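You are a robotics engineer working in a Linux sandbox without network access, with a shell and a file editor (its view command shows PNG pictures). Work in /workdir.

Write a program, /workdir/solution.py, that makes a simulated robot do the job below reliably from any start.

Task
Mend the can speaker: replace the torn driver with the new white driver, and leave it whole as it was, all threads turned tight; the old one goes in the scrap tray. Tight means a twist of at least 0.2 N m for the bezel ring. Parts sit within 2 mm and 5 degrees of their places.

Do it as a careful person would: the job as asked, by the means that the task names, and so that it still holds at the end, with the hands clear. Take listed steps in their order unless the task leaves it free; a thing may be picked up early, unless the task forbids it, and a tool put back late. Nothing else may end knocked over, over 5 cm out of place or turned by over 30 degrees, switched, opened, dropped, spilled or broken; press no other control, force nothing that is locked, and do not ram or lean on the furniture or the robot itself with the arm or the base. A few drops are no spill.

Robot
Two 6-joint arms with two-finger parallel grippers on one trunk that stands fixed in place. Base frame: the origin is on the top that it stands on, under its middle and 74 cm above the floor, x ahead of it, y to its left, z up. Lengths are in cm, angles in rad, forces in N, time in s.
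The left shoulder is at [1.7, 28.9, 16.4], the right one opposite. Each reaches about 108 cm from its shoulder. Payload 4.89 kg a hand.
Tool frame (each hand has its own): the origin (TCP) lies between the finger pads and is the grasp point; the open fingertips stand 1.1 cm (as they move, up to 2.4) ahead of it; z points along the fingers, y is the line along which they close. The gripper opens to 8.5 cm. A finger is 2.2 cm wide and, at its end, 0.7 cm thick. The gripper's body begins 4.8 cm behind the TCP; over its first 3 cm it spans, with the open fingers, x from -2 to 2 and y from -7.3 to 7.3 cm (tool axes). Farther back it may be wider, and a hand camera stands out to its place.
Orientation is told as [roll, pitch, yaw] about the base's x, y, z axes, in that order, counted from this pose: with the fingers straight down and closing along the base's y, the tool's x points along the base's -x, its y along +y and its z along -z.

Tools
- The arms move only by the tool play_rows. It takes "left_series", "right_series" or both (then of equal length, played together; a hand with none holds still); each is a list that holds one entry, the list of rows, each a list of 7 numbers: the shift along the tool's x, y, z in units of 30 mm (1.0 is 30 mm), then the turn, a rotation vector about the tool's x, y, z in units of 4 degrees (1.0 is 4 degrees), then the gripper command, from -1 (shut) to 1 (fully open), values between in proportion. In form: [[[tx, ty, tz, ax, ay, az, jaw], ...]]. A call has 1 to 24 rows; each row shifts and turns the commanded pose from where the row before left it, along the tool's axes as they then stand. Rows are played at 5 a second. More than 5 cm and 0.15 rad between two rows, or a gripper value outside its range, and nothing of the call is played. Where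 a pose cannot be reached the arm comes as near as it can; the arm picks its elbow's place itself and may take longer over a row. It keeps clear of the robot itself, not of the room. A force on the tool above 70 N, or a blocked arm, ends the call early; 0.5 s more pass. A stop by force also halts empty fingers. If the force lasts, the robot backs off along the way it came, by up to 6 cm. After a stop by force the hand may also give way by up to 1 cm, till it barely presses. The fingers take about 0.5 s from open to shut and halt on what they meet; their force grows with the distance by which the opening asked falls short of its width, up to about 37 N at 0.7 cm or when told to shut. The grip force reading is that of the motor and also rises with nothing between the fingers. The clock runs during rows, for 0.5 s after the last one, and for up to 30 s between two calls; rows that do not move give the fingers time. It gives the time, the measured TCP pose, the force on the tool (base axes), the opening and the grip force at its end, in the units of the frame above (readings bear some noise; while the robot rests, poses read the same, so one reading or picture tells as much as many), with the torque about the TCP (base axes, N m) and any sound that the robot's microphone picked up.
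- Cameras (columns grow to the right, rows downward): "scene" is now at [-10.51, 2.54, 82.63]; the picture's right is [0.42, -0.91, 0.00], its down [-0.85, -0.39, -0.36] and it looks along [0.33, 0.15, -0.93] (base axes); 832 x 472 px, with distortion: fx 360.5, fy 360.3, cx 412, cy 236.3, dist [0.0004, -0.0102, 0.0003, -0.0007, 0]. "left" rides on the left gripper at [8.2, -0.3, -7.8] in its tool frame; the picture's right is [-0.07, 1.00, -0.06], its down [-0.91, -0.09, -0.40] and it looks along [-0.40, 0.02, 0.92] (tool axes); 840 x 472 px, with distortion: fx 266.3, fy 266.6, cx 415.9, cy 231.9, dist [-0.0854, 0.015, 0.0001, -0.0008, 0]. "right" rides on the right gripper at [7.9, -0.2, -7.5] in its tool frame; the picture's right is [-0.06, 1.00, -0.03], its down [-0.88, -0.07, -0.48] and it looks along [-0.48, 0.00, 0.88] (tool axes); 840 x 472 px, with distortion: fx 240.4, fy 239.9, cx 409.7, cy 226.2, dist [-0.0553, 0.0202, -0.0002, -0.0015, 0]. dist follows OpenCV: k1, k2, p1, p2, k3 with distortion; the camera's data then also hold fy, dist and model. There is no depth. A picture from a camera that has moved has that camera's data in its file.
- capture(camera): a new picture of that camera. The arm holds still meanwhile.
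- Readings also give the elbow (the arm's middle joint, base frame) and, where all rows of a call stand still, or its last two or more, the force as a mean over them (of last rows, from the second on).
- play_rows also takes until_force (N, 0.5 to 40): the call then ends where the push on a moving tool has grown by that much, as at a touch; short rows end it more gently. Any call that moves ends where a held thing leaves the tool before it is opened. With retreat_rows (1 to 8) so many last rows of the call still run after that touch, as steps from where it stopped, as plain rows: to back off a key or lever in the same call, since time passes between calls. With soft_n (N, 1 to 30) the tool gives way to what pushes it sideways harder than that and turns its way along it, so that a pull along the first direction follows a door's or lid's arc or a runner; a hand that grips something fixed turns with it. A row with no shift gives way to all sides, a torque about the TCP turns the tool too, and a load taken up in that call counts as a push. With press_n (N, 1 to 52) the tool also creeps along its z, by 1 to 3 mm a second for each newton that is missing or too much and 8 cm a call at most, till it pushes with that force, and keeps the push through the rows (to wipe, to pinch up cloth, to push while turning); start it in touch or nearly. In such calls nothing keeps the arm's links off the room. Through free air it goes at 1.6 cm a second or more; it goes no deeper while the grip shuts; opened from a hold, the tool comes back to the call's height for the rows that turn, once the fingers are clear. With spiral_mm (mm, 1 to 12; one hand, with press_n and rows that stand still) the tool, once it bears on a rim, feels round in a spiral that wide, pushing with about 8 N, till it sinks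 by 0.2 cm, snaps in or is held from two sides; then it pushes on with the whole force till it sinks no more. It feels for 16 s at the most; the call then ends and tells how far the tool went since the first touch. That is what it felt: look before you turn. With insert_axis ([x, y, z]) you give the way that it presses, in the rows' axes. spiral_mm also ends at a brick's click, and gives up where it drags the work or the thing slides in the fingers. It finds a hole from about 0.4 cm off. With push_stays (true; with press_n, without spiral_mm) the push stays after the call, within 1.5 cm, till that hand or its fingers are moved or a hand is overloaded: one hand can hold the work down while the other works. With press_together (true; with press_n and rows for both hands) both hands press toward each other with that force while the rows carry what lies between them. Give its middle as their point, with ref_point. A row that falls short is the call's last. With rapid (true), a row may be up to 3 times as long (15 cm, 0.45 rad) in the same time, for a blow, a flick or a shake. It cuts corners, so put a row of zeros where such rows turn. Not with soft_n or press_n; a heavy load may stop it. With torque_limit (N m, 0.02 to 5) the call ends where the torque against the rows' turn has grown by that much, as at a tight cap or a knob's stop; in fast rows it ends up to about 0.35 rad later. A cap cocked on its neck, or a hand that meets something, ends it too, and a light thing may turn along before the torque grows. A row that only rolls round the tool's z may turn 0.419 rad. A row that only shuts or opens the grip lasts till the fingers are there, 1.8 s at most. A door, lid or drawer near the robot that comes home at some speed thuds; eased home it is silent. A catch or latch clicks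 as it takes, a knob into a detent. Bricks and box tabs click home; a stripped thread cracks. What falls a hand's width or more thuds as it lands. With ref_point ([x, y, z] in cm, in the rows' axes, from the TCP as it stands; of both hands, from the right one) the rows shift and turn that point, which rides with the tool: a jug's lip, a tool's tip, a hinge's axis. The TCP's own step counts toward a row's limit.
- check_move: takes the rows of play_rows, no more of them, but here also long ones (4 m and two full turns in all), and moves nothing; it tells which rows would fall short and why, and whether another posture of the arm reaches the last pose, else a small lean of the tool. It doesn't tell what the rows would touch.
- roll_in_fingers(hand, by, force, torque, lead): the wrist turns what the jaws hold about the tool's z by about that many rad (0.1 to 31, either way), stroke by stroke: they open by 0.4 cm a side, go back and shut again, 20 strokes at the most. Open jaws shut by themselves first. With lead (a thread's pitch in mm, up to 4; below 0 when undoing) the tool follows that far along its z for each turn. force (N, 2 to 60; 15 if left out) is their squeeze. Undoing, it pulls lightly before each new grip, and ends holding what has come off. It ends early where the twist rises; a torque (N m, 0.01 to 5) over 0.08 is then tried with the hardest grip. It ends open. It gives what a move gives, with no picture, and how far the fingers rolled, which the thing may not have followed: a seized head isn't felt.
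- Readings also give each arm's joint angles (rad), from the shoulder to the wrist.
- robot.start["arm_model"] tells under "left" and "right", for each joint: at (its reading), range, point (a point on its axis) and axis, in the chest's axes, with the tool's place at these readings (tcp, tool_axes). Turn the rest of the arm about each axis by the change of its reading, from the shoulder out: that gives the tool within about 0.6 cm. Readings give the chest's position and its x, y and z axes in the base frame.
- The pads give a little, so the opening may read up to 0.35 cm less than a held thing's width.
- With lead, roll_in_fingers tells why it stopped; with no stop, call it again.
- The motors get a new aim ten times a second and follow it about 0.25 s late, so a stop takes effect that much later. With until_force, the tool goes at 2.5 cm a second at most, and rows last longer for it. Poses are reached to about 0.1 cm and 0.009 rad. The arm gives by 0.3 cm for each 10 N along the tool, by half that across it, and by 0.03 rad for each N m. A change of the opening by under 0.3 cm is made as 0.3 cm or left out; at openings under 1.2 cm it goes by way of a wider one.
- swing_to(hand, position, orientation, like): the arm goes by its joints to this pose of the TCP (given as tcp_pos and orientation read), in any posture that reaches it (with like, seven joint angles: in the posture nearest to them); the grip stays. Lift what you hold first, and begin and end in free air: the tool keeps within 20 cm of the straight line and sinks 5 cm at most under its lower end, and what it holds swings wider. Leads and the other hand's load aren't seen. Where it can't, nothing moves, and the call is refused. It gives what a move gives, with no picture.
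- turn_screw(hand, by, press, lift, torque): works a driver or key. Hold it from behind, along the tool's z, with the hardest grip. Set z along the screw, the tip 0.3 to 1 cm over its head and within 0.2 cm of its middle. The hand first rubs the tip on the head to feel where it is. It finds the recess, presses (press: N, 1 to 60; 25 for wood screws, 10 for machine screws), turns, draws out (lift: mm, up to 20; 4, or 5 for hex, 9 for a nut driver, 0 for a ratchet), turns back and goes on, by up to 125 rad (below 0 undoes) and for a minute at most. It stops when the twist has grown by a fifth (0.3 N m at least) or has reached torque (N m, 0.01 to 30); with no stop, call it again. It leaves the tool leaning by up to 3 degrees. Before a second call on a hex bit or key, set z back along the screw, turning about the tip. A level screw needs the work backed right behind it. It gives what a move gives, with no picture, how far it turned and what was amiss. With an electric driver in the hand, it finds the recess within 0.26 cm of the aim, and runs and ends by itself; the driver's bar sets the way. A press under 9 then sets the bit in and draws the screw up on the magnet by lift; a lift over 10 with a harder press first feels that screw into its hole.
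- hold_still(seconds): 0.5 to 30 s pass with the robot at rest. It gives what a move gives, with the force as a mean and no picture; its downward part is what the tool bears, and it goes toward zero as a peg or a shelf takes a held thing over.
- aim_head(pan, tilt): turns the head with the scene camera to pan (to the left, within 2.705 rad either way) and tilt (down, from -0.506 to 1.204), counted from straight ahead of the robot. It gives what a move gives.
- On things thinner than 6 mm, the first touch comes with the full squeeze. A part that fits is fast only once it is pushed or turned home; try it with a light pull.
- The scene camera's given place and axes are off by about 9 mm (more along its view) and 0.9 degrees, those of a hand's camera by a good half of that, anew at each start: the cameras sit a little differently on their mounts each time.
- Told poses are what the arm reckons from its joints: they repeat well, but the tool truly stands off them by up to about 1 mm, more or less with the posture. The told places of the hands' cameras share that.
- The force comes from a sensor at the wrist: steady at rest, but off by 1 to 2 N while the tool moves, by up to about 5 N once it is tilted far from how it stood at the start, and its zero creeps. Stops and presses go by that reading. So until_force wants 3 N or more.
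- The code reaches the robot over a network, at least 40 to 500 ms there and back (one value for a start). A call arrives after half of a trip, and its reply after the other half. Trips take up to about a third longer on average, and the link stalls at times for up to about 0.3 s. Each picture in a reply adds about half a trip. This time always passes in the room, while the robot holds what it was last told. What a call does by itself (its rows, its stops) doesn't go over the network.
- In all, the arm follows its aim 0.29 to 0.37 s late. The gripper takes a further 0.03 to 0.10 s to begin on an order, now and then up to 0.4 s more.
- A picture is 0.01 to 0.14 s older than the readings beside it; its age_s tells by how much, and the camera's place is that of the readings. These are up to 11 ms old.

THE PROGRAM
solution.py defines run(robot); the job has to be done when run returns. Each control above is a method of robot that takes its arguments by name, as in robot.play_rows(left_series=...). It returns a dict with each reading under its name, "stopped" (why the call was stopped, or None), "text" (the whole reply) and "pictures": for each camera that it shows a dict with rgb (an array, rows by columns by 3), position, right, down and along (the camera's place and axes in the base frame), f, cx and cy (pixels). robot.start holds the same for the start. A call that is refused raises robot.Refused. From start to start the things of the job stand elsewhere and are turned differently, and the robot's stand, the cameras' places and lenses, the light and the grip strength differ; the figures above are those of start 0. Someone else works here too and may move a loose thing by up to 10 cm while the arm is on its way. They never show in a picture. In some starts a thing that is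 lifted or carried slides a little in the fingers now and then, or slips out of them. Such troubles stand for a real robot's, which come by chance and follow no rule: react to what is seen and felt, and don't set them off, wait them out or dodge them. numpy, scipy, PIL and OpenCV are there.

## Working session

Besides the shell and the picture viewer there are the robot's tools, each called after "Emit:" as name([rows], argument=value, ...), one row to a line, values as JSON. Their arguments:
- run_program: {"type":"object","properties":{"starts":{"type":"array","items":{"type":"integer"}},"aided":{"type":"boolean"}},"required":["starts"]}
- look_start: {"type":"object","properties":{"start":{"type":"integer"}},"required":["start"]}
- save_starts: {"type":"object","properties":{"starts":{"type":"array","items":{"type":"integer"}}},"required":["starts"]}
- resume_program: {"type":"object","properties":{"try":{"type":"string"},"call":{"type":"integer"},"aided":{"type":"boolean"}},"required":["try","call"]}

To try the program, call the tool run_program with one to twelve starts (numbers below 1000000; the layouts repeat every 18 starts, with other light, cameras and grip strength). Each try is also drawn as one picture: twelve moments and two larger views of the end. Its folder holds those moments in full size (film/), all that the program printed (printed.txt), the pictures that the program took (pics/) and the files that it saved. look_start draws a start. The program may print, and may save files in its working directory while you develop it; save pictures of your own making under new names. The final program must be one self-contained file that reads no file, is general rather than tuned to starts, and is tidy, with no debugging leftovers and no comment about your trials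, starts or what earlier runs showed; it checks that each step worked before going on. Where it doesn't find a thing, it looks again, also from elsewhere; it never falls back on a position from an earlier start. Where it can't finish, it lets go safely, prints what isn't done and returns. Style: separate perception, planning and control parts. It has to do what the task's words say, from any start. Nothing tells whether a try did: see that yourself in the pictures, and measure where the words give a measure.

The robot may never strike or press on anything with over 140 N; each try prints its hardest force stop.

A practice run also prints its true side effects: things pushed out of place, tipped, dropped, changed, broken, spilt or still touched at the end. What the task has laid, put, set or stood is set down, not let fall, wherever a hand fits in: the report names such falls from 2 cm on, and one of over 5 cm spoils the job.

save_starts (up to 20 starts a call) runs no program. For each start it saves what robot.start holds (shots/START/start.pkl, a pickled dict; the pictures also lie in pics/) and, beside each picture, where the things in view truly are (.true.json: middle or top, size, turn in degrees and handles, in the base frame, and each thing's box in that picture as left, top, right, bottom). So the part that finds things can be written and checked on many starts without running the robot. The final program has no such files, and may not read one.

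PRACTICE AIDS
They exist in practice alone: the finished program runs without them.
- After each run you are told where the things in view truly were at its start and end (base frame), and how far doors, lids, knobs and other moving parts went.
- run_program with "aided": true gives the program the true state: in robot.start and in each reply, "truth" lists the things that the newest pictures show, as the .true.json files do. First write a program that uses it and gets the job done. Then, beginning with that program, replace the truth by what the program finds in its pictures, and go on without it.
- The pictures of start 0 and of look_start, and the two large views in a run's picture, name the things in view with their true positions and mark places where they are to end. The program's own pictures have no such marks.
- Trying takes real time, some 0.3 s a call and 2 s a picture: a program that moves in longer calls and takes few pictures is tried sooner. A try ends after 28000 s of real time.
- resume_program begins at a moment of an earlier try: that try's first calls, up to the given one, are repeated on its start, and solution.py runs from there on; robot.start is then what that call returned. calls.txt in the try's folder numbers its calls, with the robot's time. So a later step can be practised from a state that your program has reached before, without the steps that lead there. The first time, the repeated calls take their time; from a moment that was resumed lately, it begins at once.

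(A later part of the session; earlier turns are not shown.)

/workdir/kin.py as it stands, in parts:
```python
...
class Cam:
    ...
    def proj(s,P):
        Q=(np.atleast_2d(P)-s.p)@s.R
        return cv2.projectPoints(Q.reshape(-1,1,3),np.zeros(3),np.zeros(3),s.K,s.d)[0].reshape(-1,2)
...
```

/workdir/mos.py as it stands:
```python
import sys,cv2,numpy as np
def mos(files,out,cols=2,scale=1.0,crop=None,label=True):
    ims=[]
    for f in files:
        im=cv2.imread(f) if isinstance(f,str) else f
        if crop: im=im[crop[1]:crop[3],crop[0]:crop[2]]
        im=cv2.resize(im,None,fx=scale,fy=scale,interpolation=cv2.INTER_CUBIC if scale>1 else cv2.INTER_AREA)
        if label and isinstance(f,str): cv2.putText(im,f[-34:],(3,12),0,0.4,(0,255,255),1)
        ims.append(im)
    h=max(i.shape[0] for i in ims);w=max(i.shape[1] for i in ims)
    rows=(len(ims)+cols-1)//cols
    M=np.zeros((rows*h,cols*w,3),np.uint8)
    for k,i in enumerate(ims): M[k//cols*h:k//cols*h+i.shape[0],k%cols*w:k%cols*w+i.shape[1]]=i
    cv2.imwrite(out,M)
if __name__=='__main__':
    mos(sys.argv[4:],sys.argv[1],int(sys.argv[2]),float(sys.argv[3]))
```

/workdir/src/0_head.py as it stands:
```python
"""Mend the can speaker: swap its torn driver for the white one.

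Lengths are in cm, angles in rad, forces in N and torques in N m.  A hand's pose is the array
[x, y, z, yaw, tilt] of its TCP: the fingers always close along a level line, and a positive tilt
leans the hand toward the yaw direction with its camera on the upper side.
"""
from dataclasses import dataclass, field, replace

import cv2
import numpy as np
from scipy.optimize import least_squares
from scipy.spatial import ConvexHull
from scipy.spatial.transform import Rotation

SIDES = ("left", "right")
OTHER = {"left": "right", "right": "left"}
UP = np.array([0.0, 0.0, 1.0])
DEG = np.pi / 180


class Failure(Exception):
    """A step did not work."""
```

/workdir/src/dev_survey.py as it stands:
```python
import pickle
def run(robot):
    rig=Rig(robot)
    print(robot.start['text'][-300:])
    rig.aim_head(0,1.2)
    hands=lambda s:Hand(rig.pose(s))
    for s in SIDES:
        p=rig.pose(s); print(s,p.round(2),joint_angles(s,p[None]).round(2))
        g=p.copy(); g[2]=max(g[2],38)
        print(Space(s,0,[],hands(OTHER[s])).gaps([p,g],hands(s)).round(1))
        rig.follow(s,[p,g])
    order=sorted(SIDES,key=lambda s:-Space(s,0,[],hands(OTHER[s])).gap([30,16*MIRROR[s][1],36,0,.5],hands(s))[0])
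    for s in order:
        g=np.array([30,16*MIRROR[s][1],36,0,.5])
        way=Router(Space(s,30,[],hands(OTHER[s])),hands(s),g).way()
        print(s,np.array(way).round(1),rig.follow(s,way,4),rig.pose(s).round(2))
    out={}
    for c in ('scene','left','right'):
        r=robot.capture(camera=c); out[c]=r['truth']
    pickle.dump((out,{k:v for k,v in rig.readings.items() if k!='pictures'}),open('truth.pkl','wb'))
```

Emit:
run_program(starts=[0,1,2,3,4,5,6,7,8], aided=true)

```text
start 0: the program ran to its end; ended at 10 s after 8 calls; force stops 0; side effects: none; picture: runs/014_start0/film.png
truly, at the start (base frame, cm): can speaker middle [12.6, -0.5, 2.9], turned 111.0 degrees; white driver middle [3.9, -26.5, 2.2], turned 177.0 degrees; domed grille middle [12.7, -0.5, 6.9], turned 111.0 degrees; bezel ring middle [12.6, -0.5, 6.3], turned 111.0 degrees; scrap top [4.7, 19.8, 0.4], turned 97.0 degrees; full-range driver middle [27.1, -42.6, 1.3], turned 61.0 degrees
truly, at the end (base frame, cm): can speaker middle [12.6, -0.5, 2.9], turned 111.0 degrees; white driver middle [3.9, -26.5, 2.2], turned 177.0 degrees; domed grille middle [12.7, -0.5, 6.9], turned 111.0 degrees; bezel ring middle [12.6, -0.5, 6.3], turned 111.0 degrees; scrap top [4.7, 19.8, 0.4], turned 97.0 degrees; spares board middle [11.7, -22.9, 0.4], turned 78.0 degrees; full-range driver middle [27.1, -42.6, 1.3], turned 61.0 degrees; scrap tray middle [4.7, 19.8, 0.9], turned 97.0 degrees
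0.0, 0.0]
right_gripper_width: 8.51
right_grip_force: 0.1
right_joint angles: [-0.288, 0.175, 0.0, 1.581, 1.756, 1.571, -0.29]
right_elbow: [13.31, -43.39, 58.31]
chest position: [-0.0, 0.01, 16.39]
chest axes: [[1.0, 0.0003, 0.0], [-0.0003, 1.0, 0.0], [0.0, 0.0, 1.0]]
head pan, tilt: [0.435, 1.201]
left [54.87 11.77 29.36  0.    0.  ] [[0.32 0.16 1.53 1.69 1.57 0.32]]
[[ 17.5  15.5  17.8  17.8 -10.6  40.    6.4  11.7]
 [ 17.5  15.5  17.8  17.8 -10.6  39.9   6.4  11.4]]
right [ 63.43 -45.03  26.88   0.     0.  ] [[-0.29  0.17  1.58  1.75  1.57 -0.29]]
[[ 18.6  16.7  17.5  19.4 -19.2  39.9   6.4  11.7]
 [ 18.6  16.8  17.5  19.4 -19.2  40.    6.4  11.3]]
left [[54.8 11.8 38.   0.   0. ]
 [30.  16.  36.   0.   0.5]] None [29.94 16.01 36.    0.    0.5 ]
right [[ 63.4 -45.   38.    0.    0. ]
 [ 30.  -16.   36.    0.    0.5]] None [ 29.95 -16.04  35.99  -0.     0.5 ]

start 1: the program ran to its end; ended at 10 s after 8 calls; force stops 0; side effects: none; picture: runs/014_start1/film.png
truly, at the start (base frame, cm): can speaker middle [12.3, -4.3, 2.4], turned 67.0 degrees; white driver middle [-0.3, -12.3, 1.7], turned -153.0 degrees; domed grille middle [12.3, -4.3, 6.3], turned 67.0 degrees; bezel ring middle [12.3, -4.3, 5.7], turned 67.0 degrees; scrap top [12.4, 20.3, 0.0], turned 118.0 degrees
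truly, at the end (base frame, cm): can speaker middle [12.3, -4.3, 2.4], turned 67.0 degrees; white driver middle [-0.3, -12.3, 1.7], turned -153.0 degrees; domed grille middle [12.3, -4.3, 6.3], turned 67.0 degrees; bezel ring middle [12.3, -4.3, 5.7], turned 67.0 degrees; scrap top [12.4, 20.3, 0.0], turned 118.0 degrees; scrap tray middle [12.4, 20.3, 0.5], turned 118.0 degrees; full-range driver middle [22.0, -38.9, 0.8], turned 95.0 degrees
0.01, 0.0]
right_gripper_width: 8.5
right_grip_force: 0.1
right_joint angles: [-0.175, 0.099, 0.0, 1.611, 1.71, 1.571, -0.173]
right_elbow: [10.18, -42.01, 58.7]
chest position: [-0.01, -0.0, 16.41]
chest axes: [[1.0, -0.0005, 0.0], [0.0005, 1.0, 0.0], [0.0, 0.0, 1.0]]
head pan, tilt: [0.216, 1.203]
left [55.52  7.82 30.48 -0.    0.  ] [[0.38 0.23 1.42 1.65 1.57 0.38]]
[[ 17.8  15.9  18.2  17.9 -11.3  30.5   6.5  11.6]
 [ 17.8  15.9  18.2  17.9 -11.3  31.5   6.5  11.4]]
right [ 60.62 -37.98  29.07  -0.    -0.  ] [[-0.17  0.1   1.61  1.71  1.57 -0.17]]
[[ 18.   16.   17.1  18.6 -16.4  31.5   6.4  11.7]
 [ 18.   16.   17.1  18.6 -16.4  30.5   6.4  11.5]]
left [[55.5  7.8 38.  -0.   0. ]
 [30.  16.  36.   0.   0.5]] None [29.95 16.02 36.04  0.    0.5 ]
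right [[ 60.6 -38.   38.   -0.   -0. ]
 [ 30.  -16.   36.    0.    0.5]] None [ 29.93 -16.13  36.08   0.     0.5 ]

start 2: the program ran to its end; ended at 9 s after 8 calls; force stops 0; side effects: none; picture: runs/014_start2/film.png
truly, at the start (base frame, cm): can speaker middle [17.2, 3.0, 2.4], turned -117.0 degrees; white driver middle [18.1, 15.2, 0.9], turned -115.0 degrees; domed grille middle [17.2, 3.0, 6.3], turned -117.0 degrees; bezel ring middle [17.2, 3.0, 5.7], turned -117.0 degrees; scrap top [12.9, -10.4, 0.0], turned -67.0 degrees; leaflet middle [44.2, 11.0, 11.9], turned -88.0 degrees; spares board middle [23.3, 36.8, 0.1], turned -126.0 degrees
truly, at the end (base frame, cm): can speaker middle [17.2, 3.0, 2.4], turned -117.0 degrees; white driver middle [18.1, 15.2, 0.9], turned -115.0 degrees; domed grille middle [17.2, 3.0, 6.3], turned -117.0 degrees; bezel ring middle [17.2, 3.0, 5.7], turned -117.0 degrees; scrap top [12.9, -10.4, 0.0], turned -67.0 degrees; leaflet middle [44.2, 11.0, 11.9], turned -88.0 degrees; scrap tray middle [12.9, -10.4, 0.6], turned -67.0 degrees; spares board middle [23.3, 36.8, 0.1], turned -126.0 degrees
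1, 0.01, 0.0]
right_gripper_width: 8.51
right_grip_force: 0.0
right_joint angles: [0.307, 0.147, 0.0, 1.447, 1.593, 1.571, 0.307]
right_elbow: [11.71, -39.49, 58.5]
chest position: [0.0, 0.01, 16.4]
chest axes: [[1.0, 0.0003, 0.0], [-0.0003, 1.0, 0.0], [0.0, 0.0, 1.0]]
head pan, tilt: [0.166, 1.251]
left [53.83 28.61 25.67  0.    0.  ] [[-0.   -0.01  1.81  1.8   1.57 -0.  ]]
[[17.3 15.2 16.9 17.8 -9.6 26.3  6.4 11.8]
 [17.3 15.3 16.9 17.8 -9.6 25.7  6.4 11.5]]
right [ 54.72 -12.4   33.37   0.     0.  ] [[0.31 0.15 1.45 1.59 1.57 0.31]]
[[ 17.5  15.4  17.7  17.8 -10.5  25.7   6.4  11.6]
 [ 17.5  15.4  17.7  17.8 -10.5  25.3   6.4  11.4]]
left [[53.8 28.6 38.   0.   0. ]
 [30.  16.  36.   0.   0.5]] None [29.95 15.99 36.01 -0.    0.49]
right [[ 54.7 -12.4  38.   -0.    0. ]
 [ 30.  -16.   36.    0.    0.5]] None [ 29.96 -16.01  35.99  -0.     0.5 ]

start 3: the program ran to its end; ended at 10 s after 8 calls; force stops 0; side effects: none; picture: runs/014_start3/film.png
truly, at the start (base frame, cm): can speaker middle [20.5, 15.4, 2.9], turned -71.0 degrees; white driver middle [24.1, 4.0, 1.2], turned -98.0 degrees; domed grille middle [20.5, 15.4, 7.1], turned -71.0 degrees; bezel ring middle [20.5, 15.4, 6.5], turned 83.0 degrees; scrap top [15.7, -9.9, 0.2], turned -78.0 degrees; leaflet middle [46.2, 6.1, 12.7], turned -95.0 degrees; scrap tray middle [15.7, -9.9, 0.8], turned -78.0 degrees; spares board middle [22.4, 29.9, 0.4], turned -81.0 degrees
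truly, at the end (base frame, cm): can speaker middle [20.5, 15.4, 2.9], turned -71.0 degrees; white driver middle [24.1, 4.0, 1.2], turned -98.0 degrees; domed grille middle [20.5, 15.4, 7.1], turned -71.0 degrees; bezel ring middle [20.5, 15.4, 6.5], turned 83.0 degrees; scrap top [15.7, -9.9, 0.2], turned -78.0 degrees; leaflet middle [46.2, 6.1, 12.7], turned -95.0 degrees; scrap tray middle [15.7, -9.9, 0.8], turned -78.0 degrees; spares board middle [22.4, 29.9, 0.4], turned -81.0 degrees
nt: [0.0, 0.0, 0.0]
right_gripper_width: 8.53
right_grip_force: 0.0
right_joint angles: [0.613, 0.262, 0.0, 1.424, 1.688, 1.571, 0.613]
right_elbow: [14.61, -35.1, 57.49]
chest position: [0.02, 0.0, 16.39]
chest axes: [[1.0, 0.0, 0.0], [0.0, 1.0, 0.0], [0.0, 0.0, 1.0]]
head pan, tilt: [0.028, 1.189]
left [44.88 45.62 35.72  0.    0.  ] [[-0.44 -0.3   1.79  1.5   1.57 -0.44]]
[[20.8 19.1 19.1 15.6 -3.6 27.4  6.5 11. ]
 [20.8 19.1 19.1 15.8 -3.6 27.7  6.5 10.9]]
right [47.35  3.42 28.71  0.    0.  ] [[0.61 0.26 1.42 1.69 1.57 0.61]]
[[19.6 17.8 20.  17.5 -3.1 27.7  6.5 11.7]
 [19.6 17.8 20.  17.5 -3.1 26.6  6.5 11.4]]
left [[44.9 45.6 38.   0.   0. ]
 [30.  16.  36.   0.   0.5]] None [29.98 16.   35.99 -0.    0.5 ]
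right [[ 47.4   3.4  38.    0.    0. ]
 [ 30.  -16.   36.    0.    0.5]] None [ 29.94 -15.96  35.98   0.     0.5 ]

start 4: the program ran to its end; ended at 10 s after 8 calls; force stops 0; side effects: none; picture: runs/014_start4/film.png
truly, at the start (base frame, cm): can speaker middle [10.4, 9.7, 2.4], turned 50.0 degrees; white driver middle [13.6, -22.5, 1.7], turned -104.0 degrees; domed grille middle [10.4, 9.7, 6.4], turned 50.0 degrees; bezel ring middle [10.4, 9.7, 5.8], turned 98.0 degrees; scrap top [3.9, 21.9, -0.1], turned 42.0 degrees
truly, at the end (base frame, cm): can speaker middle [10.4, 9.7, 2.4], turned 50.0 degrees; white driver middle [13.6, -22.5, 1.7], turned -104.0 degrees; domed grille middle [10.4, 9.7, 6.4], turned 50.0 degrees; bezel ring middle [10.4, 9.7, 5.8], turned 98.0 degrees; scrap top [3.9, 21.9, -0.1], turned 42.0 degrees; spares board middle [10.2, -19.0, -0.1], turned 83.0 degrees; full-range driver middle [22.1, -40.0, 0.8], turned 115.0 degrees; scrap tray middle [3.9, 21.9, 0.4], turned 42.0 degrees
[0.0, 0.01, 0.0]
right_gripper_width: 8.52
right_grip_force: 0.1
right_joint angles: [0.721, 0.143, 0.0, 1.506, 1.651, 1.571, 0.721]
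right_elbow: [10.1, -37.5, 58.5]
chest position: [0.0, 0.0, 16.41]
chest axes: [[1.0, -0.0003, 0.0], [0.0003, 1.0, 0.0], [0.0, 0.0, 1.0]]
head pan, tilt: [0.442, 1.19]
left [42.09 65.01 29.91  0.    0.  ] [[-0.89 -0.2   1.87  1.67  1.57 -0.89]]
[[ 26.1  24.8  24.3  24.2 -16.9  19.6   6.4  10.6]
 [ 26.1  24.8  24.3  24.2 -16.9  19.6   6.4  10.3]]
right [38.58  4.45 31.23 -0.   -0.  ] [[0.72 0.14 1.51 1.65 1.57 0.72]]
[[20.4 18.7 20.8 18.7  4.2 19.6  6.4 11.6]
 [20.4 18.7 20.9 18.7  4.2 19.2  6.4 11.4]]
right [[ 38.6   4.4  38.   -0.   -0. ]
 [ 30.  -16.   36.    0.    0.5]] None [ 29.99 -15.96  36.11   0.     0.5 ]
left [[42.1 65.  38.   0.   0. ]
 [30.  16.  36.   0.   0.5]] None [29.88 15.98 36.02  0.    0.5 ]

start 5: the program ran to its end; ended at 10 s after 8 calls; force stops 0; side effects: none; picture: runs/014_start5/film.png
truly, at the start (base frame, cm): can speaker middle [13.1, 2.5, 3.2], turned 61.0 degrees; white driver middle [16.7, -10.3, 1.4], turned 156.0 degrees; domed grille middle [13.1, 2.5, 7.7], turned 61.0 degrees; bezel ring middle [13.1, 2.5, 7.0], turned 61.0 degrees; scrap top [7.2, 22.5, 0.3], turned 118.0 degrees
truly, at the end (base frame, cm): 
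[-0.03, -0.01, 0.0]
right_gripper_width: 8.51
right_grip_force: 0.1
right_joint angles: [0.007, 0.255, 0.0, 1.473, 1.728, 1.571, 0.007]
right_elbow: [16.7, -41.2, 57.49]
chest position: [0.01, 0.01, 16.42]
chest axes: [[1.0, 0.0, 0.0], [0.0, 1.0, 0.0], [0.0, 0.0, 1.0]]
head pan, tilt: [0.321, 1.251]
left [50.4  37.64 35.33  0.   -0.  ] [[-0.21 -0.16  1.7   1.54  1.57 -0.21]]
[[18.4 16.5 17.3 18.9 -6.1 38.9  6.4 11.5]
 [18.4 16.5 17.3 19.  -6.1 38.9  6.4 11.5]]
right [ 65.35 -28.19  27.23   0.     0.  ] [[0.01 0.26 1.47 1.73 1.57 0.01]]
[[ 17.2  15.1  16.9  17.7 -21.1  38.9   6.5  11.7]
 [ 17.2  15.1  16.9  17.7 -21.1  38.9   6.5  11.4]]
left [[50.4 37.6 38.   0.  -0. ]
 [30.  16.  36.   0.   0.5]] None [29.95 16.03 35.97  0.    0.5 ]
right [[ 65.3 -28.2  38.    0.    0. ]
 [ 30.  -16.   36.    0.    0.5]] None [ 29.96 -16.02  35.98   0.     0.49]

start 6: the program ran to its end; ended at 9 s after 8 calls; force stops 0; side effects: none; picture: runs/014_start6/film.png
truly, at the start (base frame, cm): can speaker middle [10.3, 5.4, 2.3], turned 35.0 degrees; white driver middle [3.5, -18.9, 1.5], turned -48.0 degrees; domed grille middle [10.3, 5.4, 6.3], turned 35.0 degrees; bezel ring middle [10.3, 5.4, 5.7], turned 35.0 degrees; scrap top [14.5, 19.3, -0.2], turned 79.0 degrees
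truly, at the end (base frame, cm): can speaker middle [10.3, 5.4, 2.3], turned 35.0 degrees; white driver middle [3.5, -18.9, 1.5], turned -48.0 degrees; domed grille middle [10.3, 5.4, 6.3], turned 35.0 degrees; bezel ring middle [10.3, 5.4, 5.7], turned 35.0 degrees; scrap top [14.5, 19.3, -0.2], turned 79.0 degrees; scrap tray middle [14.5, 19.3, 0.3], turned 79.0 degrees; spares board middle [12.2, -17.4, -0.2], turned 88.0 degrees
[0.0, 0.0, 0.0]
right_gripper_width: 8.5
right_grip_force: 0.1
right_joint angles: [0.415, 0.269, 0.0, 1.276, 1.543, 1.567, 0.415]
right_elbow: [16.0, -36.8, 57.39]
chest position: [0.02, 0.0, 16.39]
chest axes: [[1.0, -0.0001, 0.0], [0.0001, 1.0, 0.0], [0.0, 0.0, 1.0]]
head pan, tilt: [0.188, 1.08]
left [53.48 55.54 35.58  0.    0.  ] [[-0.55 -0.04  1.59  1.55  1.57 -0.55]]
[[ 21.5  19.9  19.8  22.7 -11.8  37.1   6.4  10.7]
 [ 21.5  19.9  19.8  22.7 -11.8  37.2   6.4  10.6]]
right [55.85 -5.25 34.26  0.    0.  ] [[0.42 0.27 1.27 1.54 1.57 0.42]]
[[ 18.1  16.1  18.5  17.8 -11.6  37.2   6.5  11.5]
 [ 18.1  16.1  18.5  17.8 -11.6  37.1   6.5  11.4]]
left [[53.5 55.5 38.   0.   0. ]
 [30.  16.  36.   0.   0.5]] None [29.91 16.1  36.02  0.    0.5 ]
right [[ 55.9  -5.2  38.   -0.    0. ]
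 [ 30.  -16.   36.    0.    0.5]] None [ 29.95 -16.03  36.14  -0.     0.5 ]

start 7: the program ran to its end; ended at 8 s after 8 calls; force stops 0; side effects: none; picture: runs/014_start7/film.png
truly, at the start (base frame, cm): can speaker middle [21.1, 5.4, 2.3], turned -62.0 degrees; white driver middle [13.2, 22.9, 1.5], turned -119.0 degrees; domed grille middle [21.1, 5.4, 6.7], turned -62.0 degrees; bezel ring middle [21.1, 5.4, 6.0], turned -62.0 degrees; scrap top [14.5, -9.6, -0.4], turned -129.0 degrees; leaflet middle [42.4, 14.1, 12.2], turned -105.0 degrees
truly, at the end (base frame, cm): can speaker middle [21.1, 5.4, 2.3], turned -62.0 degrees; white driver middle [13.2, 22.9, 1.5], turned -119.0 degrees; domed grille middle [21.1, 5.4, 6.7], turned -62.0 degrees; bezel ring middle [21.1, 5.4, 6.0], turned -62.0 degrees; scrap top [14.5, -9.6, -0.4], turned -129.0 degrees; leaflet middle [42.4, 14.1, 12.2], turned -105.0 degrees; spares board middle [17.6, 26.1, -0.3], turned -82.0 degrees; scrap tray middle [14.5, -9.6, 0.2], turned -129.0 degrees
nt: [0.0, 0.03, 0.0]
right_gripper_width: 8.52
right_grip_force: 0.1
right_joint angles: [0.552, 0.182, 0.0, 1.377, 1.559, 1.571, 0.548]
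right_elbow: [12.2, -37.39, 58.19]
chest position: [0.0, 0.01, 16.4]
chest axes: [[1.0, 0.0, 0.0], [0.0, 1.0, 0.0], [0.0, 0.0, 1.0]]
head pan, tilt: [0.468, 1.253]
left [50.71 35.65 32.06  0.    0.  ] [[-0.16 -0.14  1.77  1.63  1.57 -0.16]]
[[18.1 16.2 17.2 18.8 -6.5 21.1  6.4 11.6]
 [18.1 16.2 17.2 18.8 -6.5 21.2  6.4 11.4]]
right [47.44 -0.81 34.5   0.    0.  ] [[0.55 0.18 1.38 1.56 1.57 0.55]]
[[18.9 17.1 19.4 18.1 -3.2 21.3  6.4 11.5]
 [18.9 17.1 19.4 18.1 -3.2 21.   6.4 11.4]]
left [[50.7 35.7 38.   0.   0. ]
 [30.  16.  36.   0.   0.5]] None [29.87 16.03 36.02  0.    0.5 ]
right [[ 47.4  -0.8  38.    0.    0. ]
 [ 30.  -16.   36.    0.    0.5]] None [ 29.97 -15.96  36.05  -0.     0.5 ]

start 8: the program ran to its end; ended at 9 s after 8 calls; force stops 0; side effects: none; picture: runs/014_start8/film.png
truly, at the start (base frame, cm): can speaker middle [9.5, 8.7, 2.4], turned -100.0 degrees; white driver middle [14.4, -2.5, 0.9], turned 32.0 degrees; domed grille middle [9.5, 8.7, 6.4], turned -100.0 degrees; bezel ring middle [9.5, 8.7, 5.8], turned -34.0 degrees; scrap top [12.2, -17.4, 0.0], turned -78.0 degrees; leaflet middle [40.1, 5.6, 12.5], turned -98.0 degrees
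truly, at the end (base frame, cm): can speaker middle [9.5, 8.7, 2.4], turned -100.0 degrees; white driver middle [14.4, -2.5, 0.9], turned 32.0 degrees; domed grille middle [9.5, 8.7, 6.4], turned -100.0 degrees; bezel ring middle [9.5, 8.7, 5.8], turned -34.0 degrees; scrap top [12.2, -17.4, 0.0], turned -78.0 degrees; leaflet middle [40.1, 5.6, 12.5], turned -98.0 degrees; spares board middle [18.3, 21.3, 0.0], turned -57.0 degrees; scrap tray middle [12.2, -17.4, 0.5], turned -78.0 degrees
 0.0, 0.0]
right_gripper_width: 8.52
right_grip_force: 0.0
right_joint angles: [0.426, 0.281, 0.0, 1.346, 1.627, 1.571, 0.428]
right_elbow: [16.4, -36.49, 57.19]
chest position: [-0.0, -0.01, 16.39]
chest axes: [[1.0, -0.0002, 0.0], [0.0002, 1.0, 0.0], [0.0, 0.0, 1.0]]
head pan, tilt: [0.211, 1.253]
left [47.99 40.46 35.83  0.   -0.  ] [[-0.29 -0.22  1.74  1.52  1.57 -0.29]]
[[19.2 17.3 17.8 17.4 -3.7 30.7  6.5 11.5]
 [19.2 17.3 17.8 17.5 -3.7 31.1  6.5 11.4]]
right [55.93 -4.61 30.87  0.    0.  ] [[0.43 0.28 1.35 1.63 1.57 0.43]]
[[ 18.2  16.2  18.5  17.8 -11.7  31.1   6.5  11.6]
 [ 18.2  16.2  18.5  17.7 -11.7  30.4   6.5  11.4]]
left [[48.  40.5 38.  -0.  -0. ]
 [30.  16.  36.   0.   0.5]] None [30.02 16.03 36.01 -0.    0.5 ]
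right [[ 55.9  -4.6  38.   -0.    0. ]
 [ 30.  -16.   36.    0.    0.5]] None [ 29.97 -16.04  36.07   0.     0.5 ]
```

```bash
cd /workdir/src; sed -i 's/^import pickle/import pickle\nprint=lambda *a,**k:None/' dev_survey.py; cat 0_head.py 1_robot.py 4_plan.py 5_control.py dev_survey.py > ../solution.py; ls -la --time-style=full-iso ../runs/014_start*/truth.pkl | awk '{print $7,$9}'
```

```text
11:51:40.876870395 ../runs/014_start0/truth.pkl
11:52:04.011744102 ../runs/014_start1/truth.pkl
11:51:40.578947881 ../runs/014_start2/truth.pkl
11:51:41.341422597 ../runs/014_start3/truth.pkl
11:51:57.431559155 ../runs/014_start4/truth.pkl
11:51:49.491336056 ../runs/014_start5/truth.pkl
11:52:12.992191895 ../runs/014_start6/truth.pkl
11:51:56.686380142 ../runs/014_start7/truth.pkl
11:51:57.585375705 ../runs/014_start8/truth.pkl
```

Emit:
run_program(starts=[9,10,11,12,13,14,15,16,17], aided=true)

```text
start 9: the program ran to its end; ended at 12 s after 8 calls; force stops 0; side effects: none; picture: runs/015_start9/film.png
truly, at the start (base frame, cm): can speaker middle [9.7, -7.3, 2.1], turned -137.0 degrees; white driver middle [15.0, -2.8, 0.6], turned -172.0 degrees; domed grille middle [9.7, -7.3, 6.0], turned -137.0 degrees; bezel ring middle [9.7, -7.3, 5.4], turned -137.0 degrees; scrap top [10.3, -21.7, -0.3], turned -81.0 degrees; leaflet middle [37.1, 4.8, 12.6], turned -95.0 degrees
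truly, at the end (base frame, cm): can speaker middle [9.7, -7.3, 2.1], turned -137.0 degrees; white driver middle [15.0, -2.8, 0.6], turned -172.0 degrees; domed grille middle [9.7, -7.3, 6.0], turned -137.0 degrees; bezel ring middle [9.7, -7.3, 5.4], turned -137.0 degrees; scrap top [10.3, -21.7, -0.3], turned -81.0 degrees; leaflet middle [37.1, 4.8, 12.6], turned -95.0 degrees; spares board middle [13.2, 23.1, -0.2], turned -66.0 degrees; scrap tray middle [10.3, -21.7, 0.3], turned -81.0 degrees

start 10: the program ran to its end; ended at 9 s after 8 calls; force stops 0; side effects: none; picture: runs/015_start10/film.png
truly, at the start (base frame, cm): can speaker middle [19.1, 3.4, 2.4], turned 121.0 degrees; white driver middle [17.8, -11.3, 0.8], turned 12.0 degrees; domed grille middle [19.1, 3.4, 6.4], turned 121.0 degrees; bezel ring middle [19.1, 3.4, 5.8], turned 121.0 degrees; scrap top [9.0, 17.3, -0.1], turned 116.0 degrees
truly, at the end (base frame, cm): can speaker middle [19.1, 3.4, 2.4], turned 121.0 degrees; white driver middle [17.8, -11.3, 0.8], turned 12.0 degrees; domed grille middle [19.1, 3.4, 6.4], turned 121.0 degrees; bezel ring middle [19.1, 3.4, 5.8], turned 121.0 degrees; scrap top [9.0, 17.3, -0.1], turned 116.0 degrees; spares board middle [11.3, -23.1, 0.0], turned 69.0 degrees; scrap tray middle [9.0, 17.3, 0.5], turned 116.0 degrees

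start 11: the program ran to its end; ended at 9 s after 8 calls; force stops 0; side effects: none; picture: runs/015_start11/film.png
truly, at the start (base frame, cm): can speaker middle [17.0, -12.8, 2.9], turned -110.0 degrees; white driver middle [13.1, -0.7, 1.1], turned 0.0 degrees; domed grille middle [17.0, -12.8, 7.4], turned -110.0 degrees; bezel ring middle [17.0, -12.8, 6.9], turned 44.0 degrees; scrap top [10.1, -28.1, 0.1], turned -90.0 degrees; leaflet middle [39.0, -12.1, 12.7], turned -99.0 degrees; spares board middle [18.0, 19.8, 0.1], turned -81.0 degrees
truly, at the end (base frame, cm): can speaker middle [17.0, -12.8, 2.9], turned -110.0 degrees; white driver middle [13.1, -0.7, 1.1], turned 0.0 degrees; domed grille middle [17.0, -12.8, 7.4], turned -110.0 degrees; bezel ring middle [17.0, -12.8, 6.9], turned 44.0 degrees; scrap top [10.1, -28.1, 0.1], turned -90.0 degrees; leaflet middle [39.0, -12.1, 12.7], turned -99.0 degrees; spares board middle [18.0, 19.8, 0.1], turned -81.0 degrees; scrap tray middle [10.1, -28.1, 0.6], turned -90.0 degrees

start 12: the program ran to its end; ended at 9 s after 8 calls; force stops 0; side effects: none; picture: runs/015_start12/film.png
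truly, at the start (base frame, cm): can speaker middle [13.9, 3.3, 2.1], turned -15.0 degrees; white driver middle [13.9, 15.5, 1.5], turned 144.0 degrees; domed grille middle [13.9, 3.3, 6.1], turned -15.0 degrees; bezel ring middle [13.9, 3.3, 5.5], turned -15.0 degrees; scrap top [9.4, -17.8, -0.3], turned -97.0 degrees; leaflet middle [33.5, -1.3, 11.6], turned -89.0 degrees
truly, at the end (base frame, cm): can speaker middle [13.9, 3.3, 2.1], turned -15.0 degrees; white driver middle [13.9, 15.5, 1.5], turned 144.0 degrees; domed grille middle [13.9, 3.3, 6.1], turned -15.0 degrees; bezel ring middle [13.9, 3.3, 5.5], turned -15.0 degrees; scrap top [9.4, -17.8, -0.3], turned -97.0 degrees; leaflet middle [33.5, -1.3, 11.6], turned -89.0 degrees; scrap tray middle [9.4, -17.8, 0.2], turned -97.0 degrees; spares board middle [5.7, 20.5, -0.3], turned -87.0 degrees

start 13: the program ran to its end; ended at 10 s after 8 calls; force stops 0; side effects: none; picture: runs/015_start13/film.png
truly, at the start (base frame, cm): can speaker middle [2.9, 11.5, 3.0], turned 112.0 degrees; white driver middle [1.3, -20.4, 2.1], turned 155.0 degrees; domed grille middle [2.9, 11.5, 7.4], turned 112.0 degrees; bezel ring middle [2.9, 11.5, 6.8], turned -125.0 degrees; scrap top [13.5, 28.1, 0.2], turned 93.0 degrees
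truly, at the end (base frame, cm): can speaker middle [2.9, 11.5, 3.0], turned 112.0 degrees; white driver middle [1.3, -20.4, 2.1], turned 155.0 degrees; domed grille middle [2.9, 11.5, 7.4], turned 112.0 degrees; bezel ring middle [2.9, 11.5, 6.8], turned -125.0 degrees; scrap top [13.5, 28.1, 0.2], turned 93.0 degrees; full-range driver middle [26.5, -37.8, 1.3], turned 67.0 degrees; spares board middle [10.0, -17.0, 0.3], turned 83.0 degrees; scrap tray middle [13.5, 28.1, 0.8], turned 93.0 degrees

start 14: the program ran to its end; ended at 9 s after 8 calls; force stops 0; side effects: none; picture: runs/015_start14/film.png
truly, at the start (base frame, cm): can speaker middle [10.4, 1.4, 3.0], turned 98.0 degrees; white driver middle [4.7, -25.7, 2.1], turned -9.0 degrees; domed grille middle [10.4, 1.4, 7.4], turned 98.0 degrees; bezel ring middle [10.4, 1.4, 6.8], turned 98.0 degrees; scrap top [6.6, 15.4, 0.2], turned 101.0 degrees
truly, at the end (base frame, cm): can speaker middle [10.4, 1.4, 3.0], turned 98.0 degrees; white driver middle [4.7, -25.7, 2.1], turned -9.0 degrees; domed grille middle [10.4, 1.4, 7.4], turned 98.0 degrees; bezel ring middle [10.4, 1.4, 6.8], turned 98.0 degrees; scrap top [6.6, 15.4, 0.2], turned 101.0 degrees; spares board middle [12.0, -25.6, 0.3], turned 98.0 degrees; scrap tray middle [6.6, 15.4, 0.8], turned 101.0 degrees

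start 15: the program ran to its end; ended at 13 s after 8 calls; force stops 0; side effects: none; picture: runs/015_start15/film.png
truly, at the start (base frame, cm): can speaker middle [8.6, -12.6, 2.1], turned -146.0 degrees; white driver middle [15.1, -0.5, 0.5], turned 114.0 degrees; domed grille middle [8.6, -12.6, 6.0], turned -146.0 degrees; bezel ring middle [8.6, -12.6, 5.5], turned 23.0 degrees; scrap top [14.3, -27.6, -0.4], turned -51.0 degrees; leaflet middle [36.4, -3.8, 11.8], turned -96.0 degrees
truly, at the end (base frame, cm): can speaker middle [8.6, -12.6, 2.1], turned -146.0 degrees; white driver middle [15.1, -0.5, 0.5], turned 114.0 degrees; domed grille middle [8.6, -12.6, 6.0], turned -146.0 degrees; bezel ring middle [8.6, -12.6, 5.5], turned 23.0 degrees; scrap top [14.3, -27.6, -0.4], turned -51.0 degrees; leaflet middle [36.4, -3.8, 11.8], turned -96.0 degrees; scrap tray middle [14.3, -27.6, 0.2], turned -51.0 degrees; spares board middle [9.8, 21.8, -0.3], turned -69.0 degrees

start 16: the program ran to its end; ended at 9 s after 8 calls; force stops 0; side effects: none; picture: runs/015_start16/film.png
truly, at the start (base frame, cm): can speaker middle [13.9, -3.5, 2.9], turned 48.0 degrees; white driver middle [2.3, -15.1, 1.1], turned 127.0 degrees; domed grille middle [13.9, -3.5, 7.3], turned 48.0 degrees; bezel ring middle [13.9, -3.5, 6.6], turned 48.0 degrees; scrap top [15.3, 17.8, 0.1], turned 90.0 degrees
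truly, at the end (base frame, cm): can speaker middle [13.9, -3.5, 2.9], turned 48.0 degrees; white driver middle [2.3, -15.1, 1.1], turned 127.0 degrees; domed grille middle [13.9, -3.5, 7.3], turned 48.0 degrees; bezel ring middle [13.9, -3.5, 6.6], turned 48.0 degrees; scrap top [15.3, 17.8, 0.1], turned 90.0 degrees; scrap tray middle [15.3, 17.8, 0.7], turned 90.0 degrees; spares board middle [12.4, -22.6, 0.2], turned 83.0 degrees

start 17: the program ran to its end; ended at 10 s after 8 calls; force stops 0; side effects: none; picture: runs/015_start17/film.png
truly, at the start (base frame, cm): can speaker middle [24.0, 5.0, 2.3], turned -117.0 degrees; white driver middle [27.3, 11.0, 0.7], turned 72.0 degrees; domed grille middle [24.0, 5.0, 6.6], turned -117.0 degrees; bezel ring middle [24.0, 5.0, 6.0], turned -44.0 degrees; scrap top [15.8, -9.4, -0.3], turned -89.0 degrees; leaflet middle [44.9, 3.9, 11.9], turned -106.0 degrees
truly, at the end (base frame, cm): can speaker middle [24.0, 5.0, 2.3], turned -117.0 degrees; white driver middle [27.3, 11.0, 0.7], turned 72.0 degrees; domed grille middle [24.0, 5.0, 6.6], turned -117.0 degrees; bezel ring middle [24.0, 5.0, 6.0], turned -44.0 degrees; scrap top [15.8, -9.4, -0.3], turned -89.0 degrees; leaflet middle [44.9, 3.9, 11.9], turned -106.0 degrees; scrap tray middle [15.8, -9.4, 0.3], turned -89.0 degrees; spares board middle [21.3, 30.0, -0.3], turned -81.0 degrees
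```

```bash
cd /workdir; python3 mos.py tmp/a.png 3 0.62 $(for i in 0 1 5 7; do ls runs/014_start$i/pics/00[1-9]_{scene,left,right}.png; done) $(for i in 12 13; do ls runs/015_start$i/pics/00[1-9]_{scene,left,right}.png; done)
```

```text
(no output)
```

View /workdir/tmp/a.png

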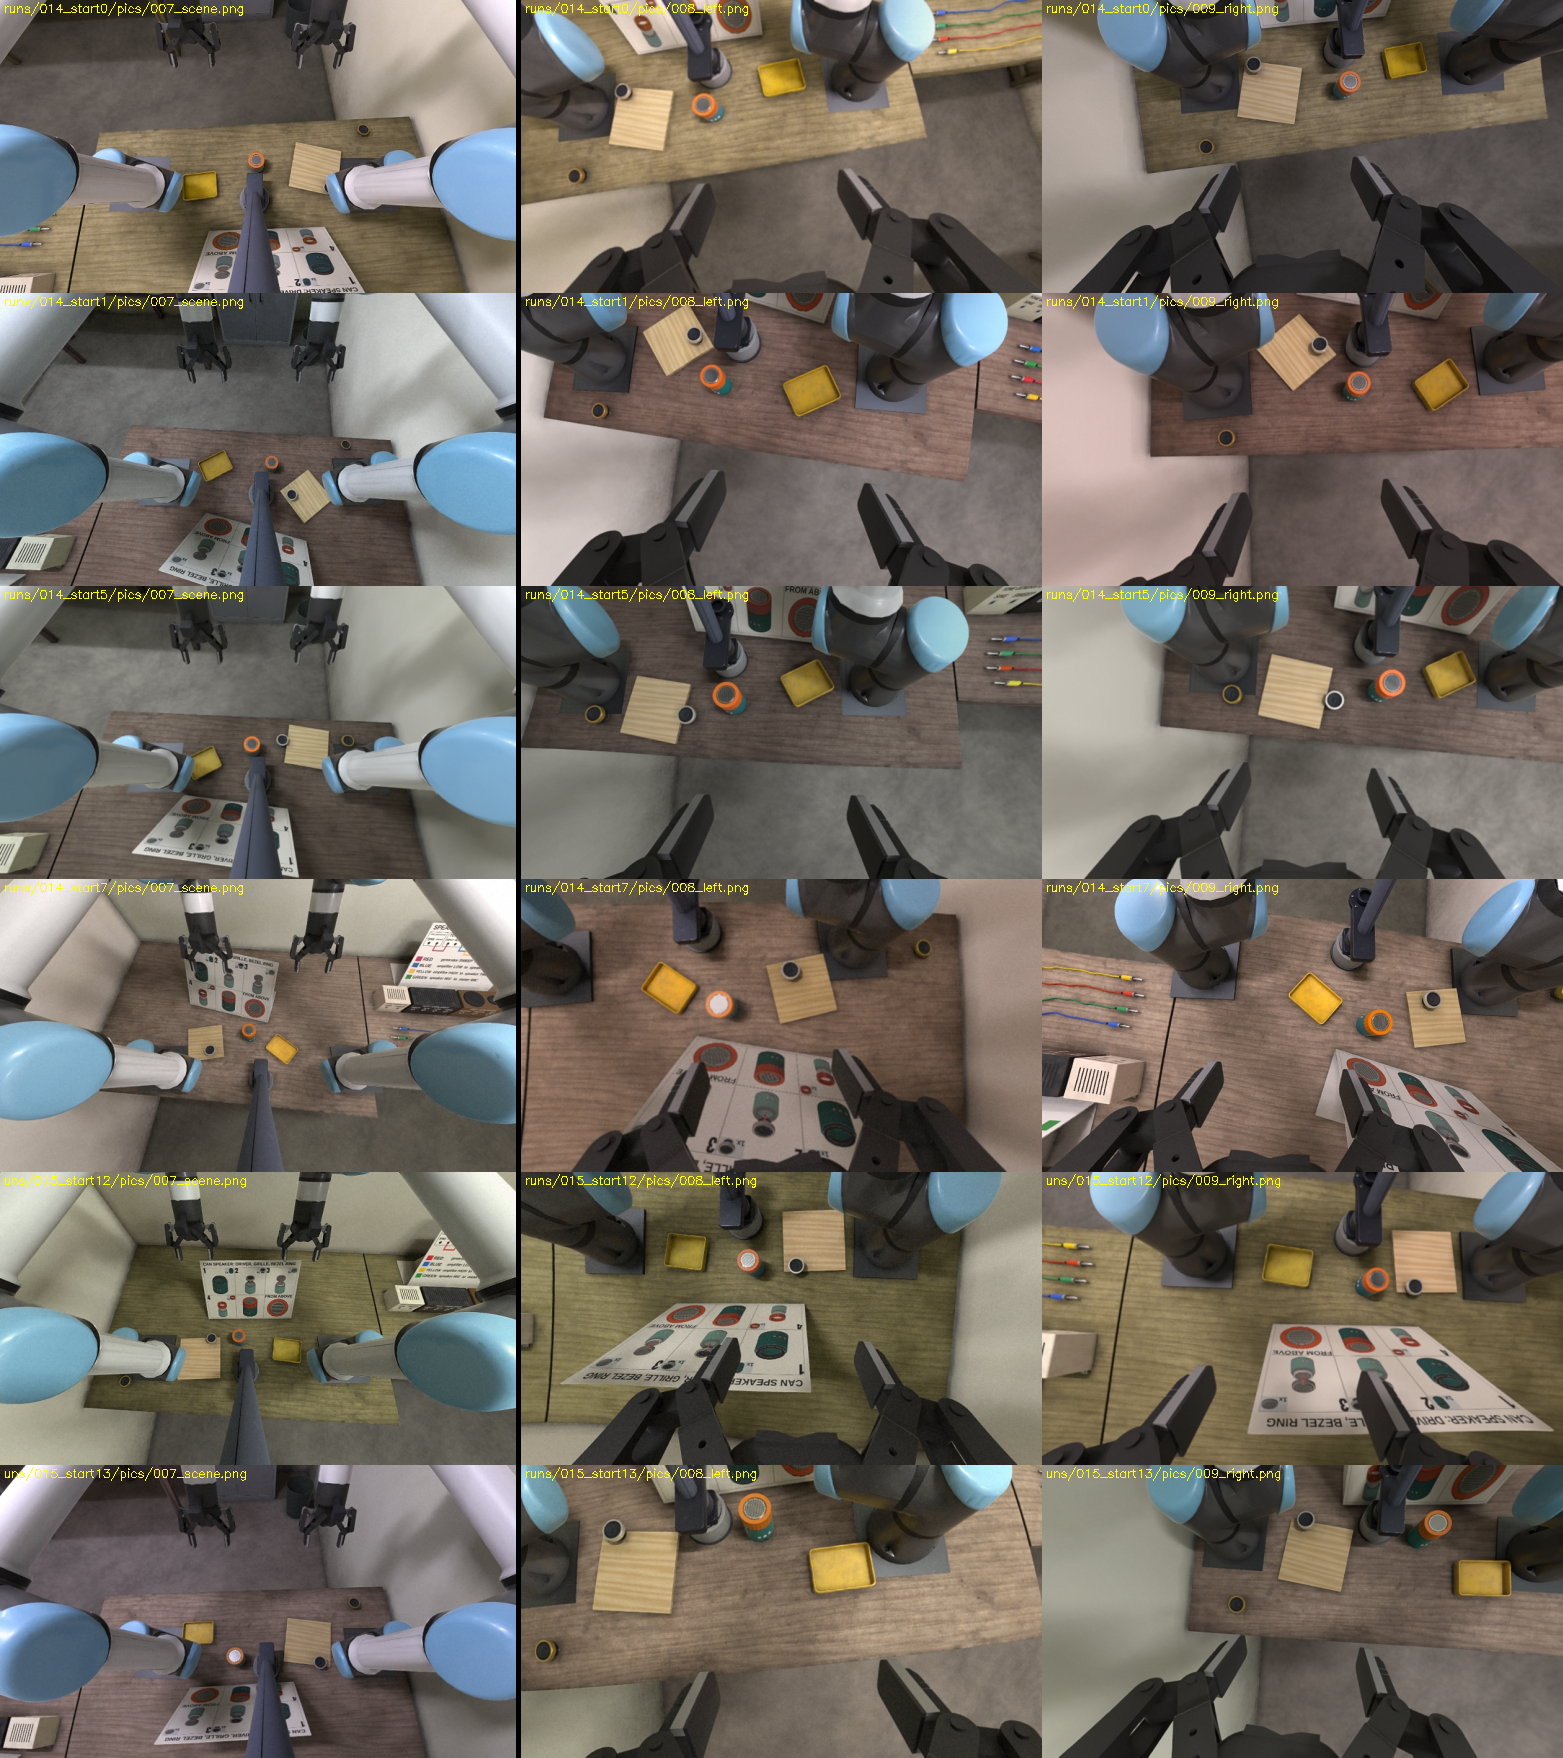

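```bash
cd /workdir; cat > tmp/data.py <<'E'
import glob,json,pickle,cv2,numpy as np
def pic(f):
    d=json.load(open(f.replace('.png','.json'))); d['rgb']=cv2.imread(f)[...,::-1].copy(); return d
def survey(k):
    run=glob.glob(f'/workdir/runs/01[45]_start{k}')[0]
    return {c:pic(glob.glob(f'{run}/pics/00[1-9]_{c}.png')[0]) for c in('scene','left','right')}
def truth(k):
    T={}
    for s in (k,k+18):
        for f in glob.glob(f'/workdir/shots/{s}/pics/*.true.json'):
            for t in json.load(open(f))['things']: T[t['name']]=t
    run=glob.glob(f'/workdir/runs/01[45]_start{k}')[0]
    out,_=pickle.load(open(run+'/truth.pkl','rb'))
    for c in out:
        for t in out[c]: T[t['name']]=t
    return T
E
cat > tmp/t.py <<'E'
import sys; sys.path[:0]=['tmp','.']
from data import *
from kin import Cam
from mos import mos
for k in range(18):
    T=truth(k); print(k,[n for n in('leaflet','spares board','scrap tray','full-range driver') if n not in T], T.get('spares board',{}).get('size'),T.get('scrap tray',{}).get('size'))
ims=[]
for k in (2,3,8,12,15,17):
    T=truth(k)['leaflet']; P=survey(k)
    c=np.array(T['centre']); a=np.radians(T['yaw']); u=np.array([np.cos(a),np.sin(a),0]); v=np.array([-np.sin(a),np.cos(a),0]); W,D,H=T['size']
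    Q=np.array([c+u*W/2*i+v*D/2*j+[0,0,H/2*j] for i,j in((-1,-1),(1,-1),(1,1),(-1,1),(-1,-1))])
    Q=np.concatenate([np.linspace(a,b,20) for a,b in zip(Q,Q[1:])])
    for n in('scene','right'):
        C=Cam(P[n]); im=C.im.copy()
        for p in C.proj(Q): cv2.circle(im,tuple(np.clip(p,-99,2000).astype(int)),1,(0,255,0),-1)
        ims.append(im)
mos(ims,'tmp/a.png',4,.47)
E
python3 tmp/t.py
```

```text
0 ['leaflet'] [17.7, 17.7, 0.9] [12.1, 9.4, 1.9]
1 ['leaflet', 'spares board'] None [12.9, 9.8, 1.8]
2 ['full-range driver'] [16.7, 16.7, 0.9] [12.5, 9.6, 1.8]
3 ['full-range driver'] [16.7, 16.7, 1.0] [12.5, 9.4, 1.9]
4 ['leaflet'] [16.8, 16.8, 0.9] [12.2, 9.7, 1.9]
5 ['leaflet', 'spares board', 'scrap tray', 'full-range driver'] None None
6 ['leaflet', 'full-range driver'] [17.7, 17.7, 0.8] [12.0, 9.7, 1.9]
7 ['full-range driver'] [16.2, 16.2, 0.9] [12.4, 9.2, 1.9]
8 ['full-range driver'] [15.9, 15.9, 0.9] [12.8, 9.3, 1.9]
9 ['full-range driver'] [16.7, 16.7, 0.9] [12.3, 9.7, 2.0]
10 ['leaflet', 'full-range driver'] [16.0, 16.0, 1.0] [12.8, 9.7, 2.0]
11 ['full-range driver'] [16.0, 16.0, 0.8] [12.4, 9.6, 1.9]
12 ['full-range driver'] [17.9, 17.9, 0.9] [12.2, 10.0, 1.9]
13 ['leaflet'] [18.4, 18.4, 0.8] [12.6, 9.4, 1.9]
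14 ['leaflet', 'full-range driver'] [15.9, 15.9, 0.8] [12.7, 9.9, 1.9]
15 ['full-range driver'] [17.4, 17.4, 1.0] [12.5, 9.5, 1.9]
16 ['leaflet', 'full-range driver'] [16.5, 16.5, 1.0] [12.8, 9.2, 1.9]
17 ['full-range driver'] [16.7, 16.7, 0.8] [12.0, 9.3, 1.9]Traceback (most recent call last):
  File "/workdir/tmp/t.py", line 9, in <module>
    T=truth(k)['leaflet']; P=survey(k)
                             ~~~~~~^^^
  File "/workdir/tmp/data.py", line 6, in survey
    return {c:pic(glob.glob(f'{run}/pics/00[1-9]_{c}.png')[0]) for c in('scene','left','right')}
                  ~~~~~~~~~~~~~~~~~~~~~~~~~~~~~~~~~~~~~~~~^^^
IndexError: list index out of range
```

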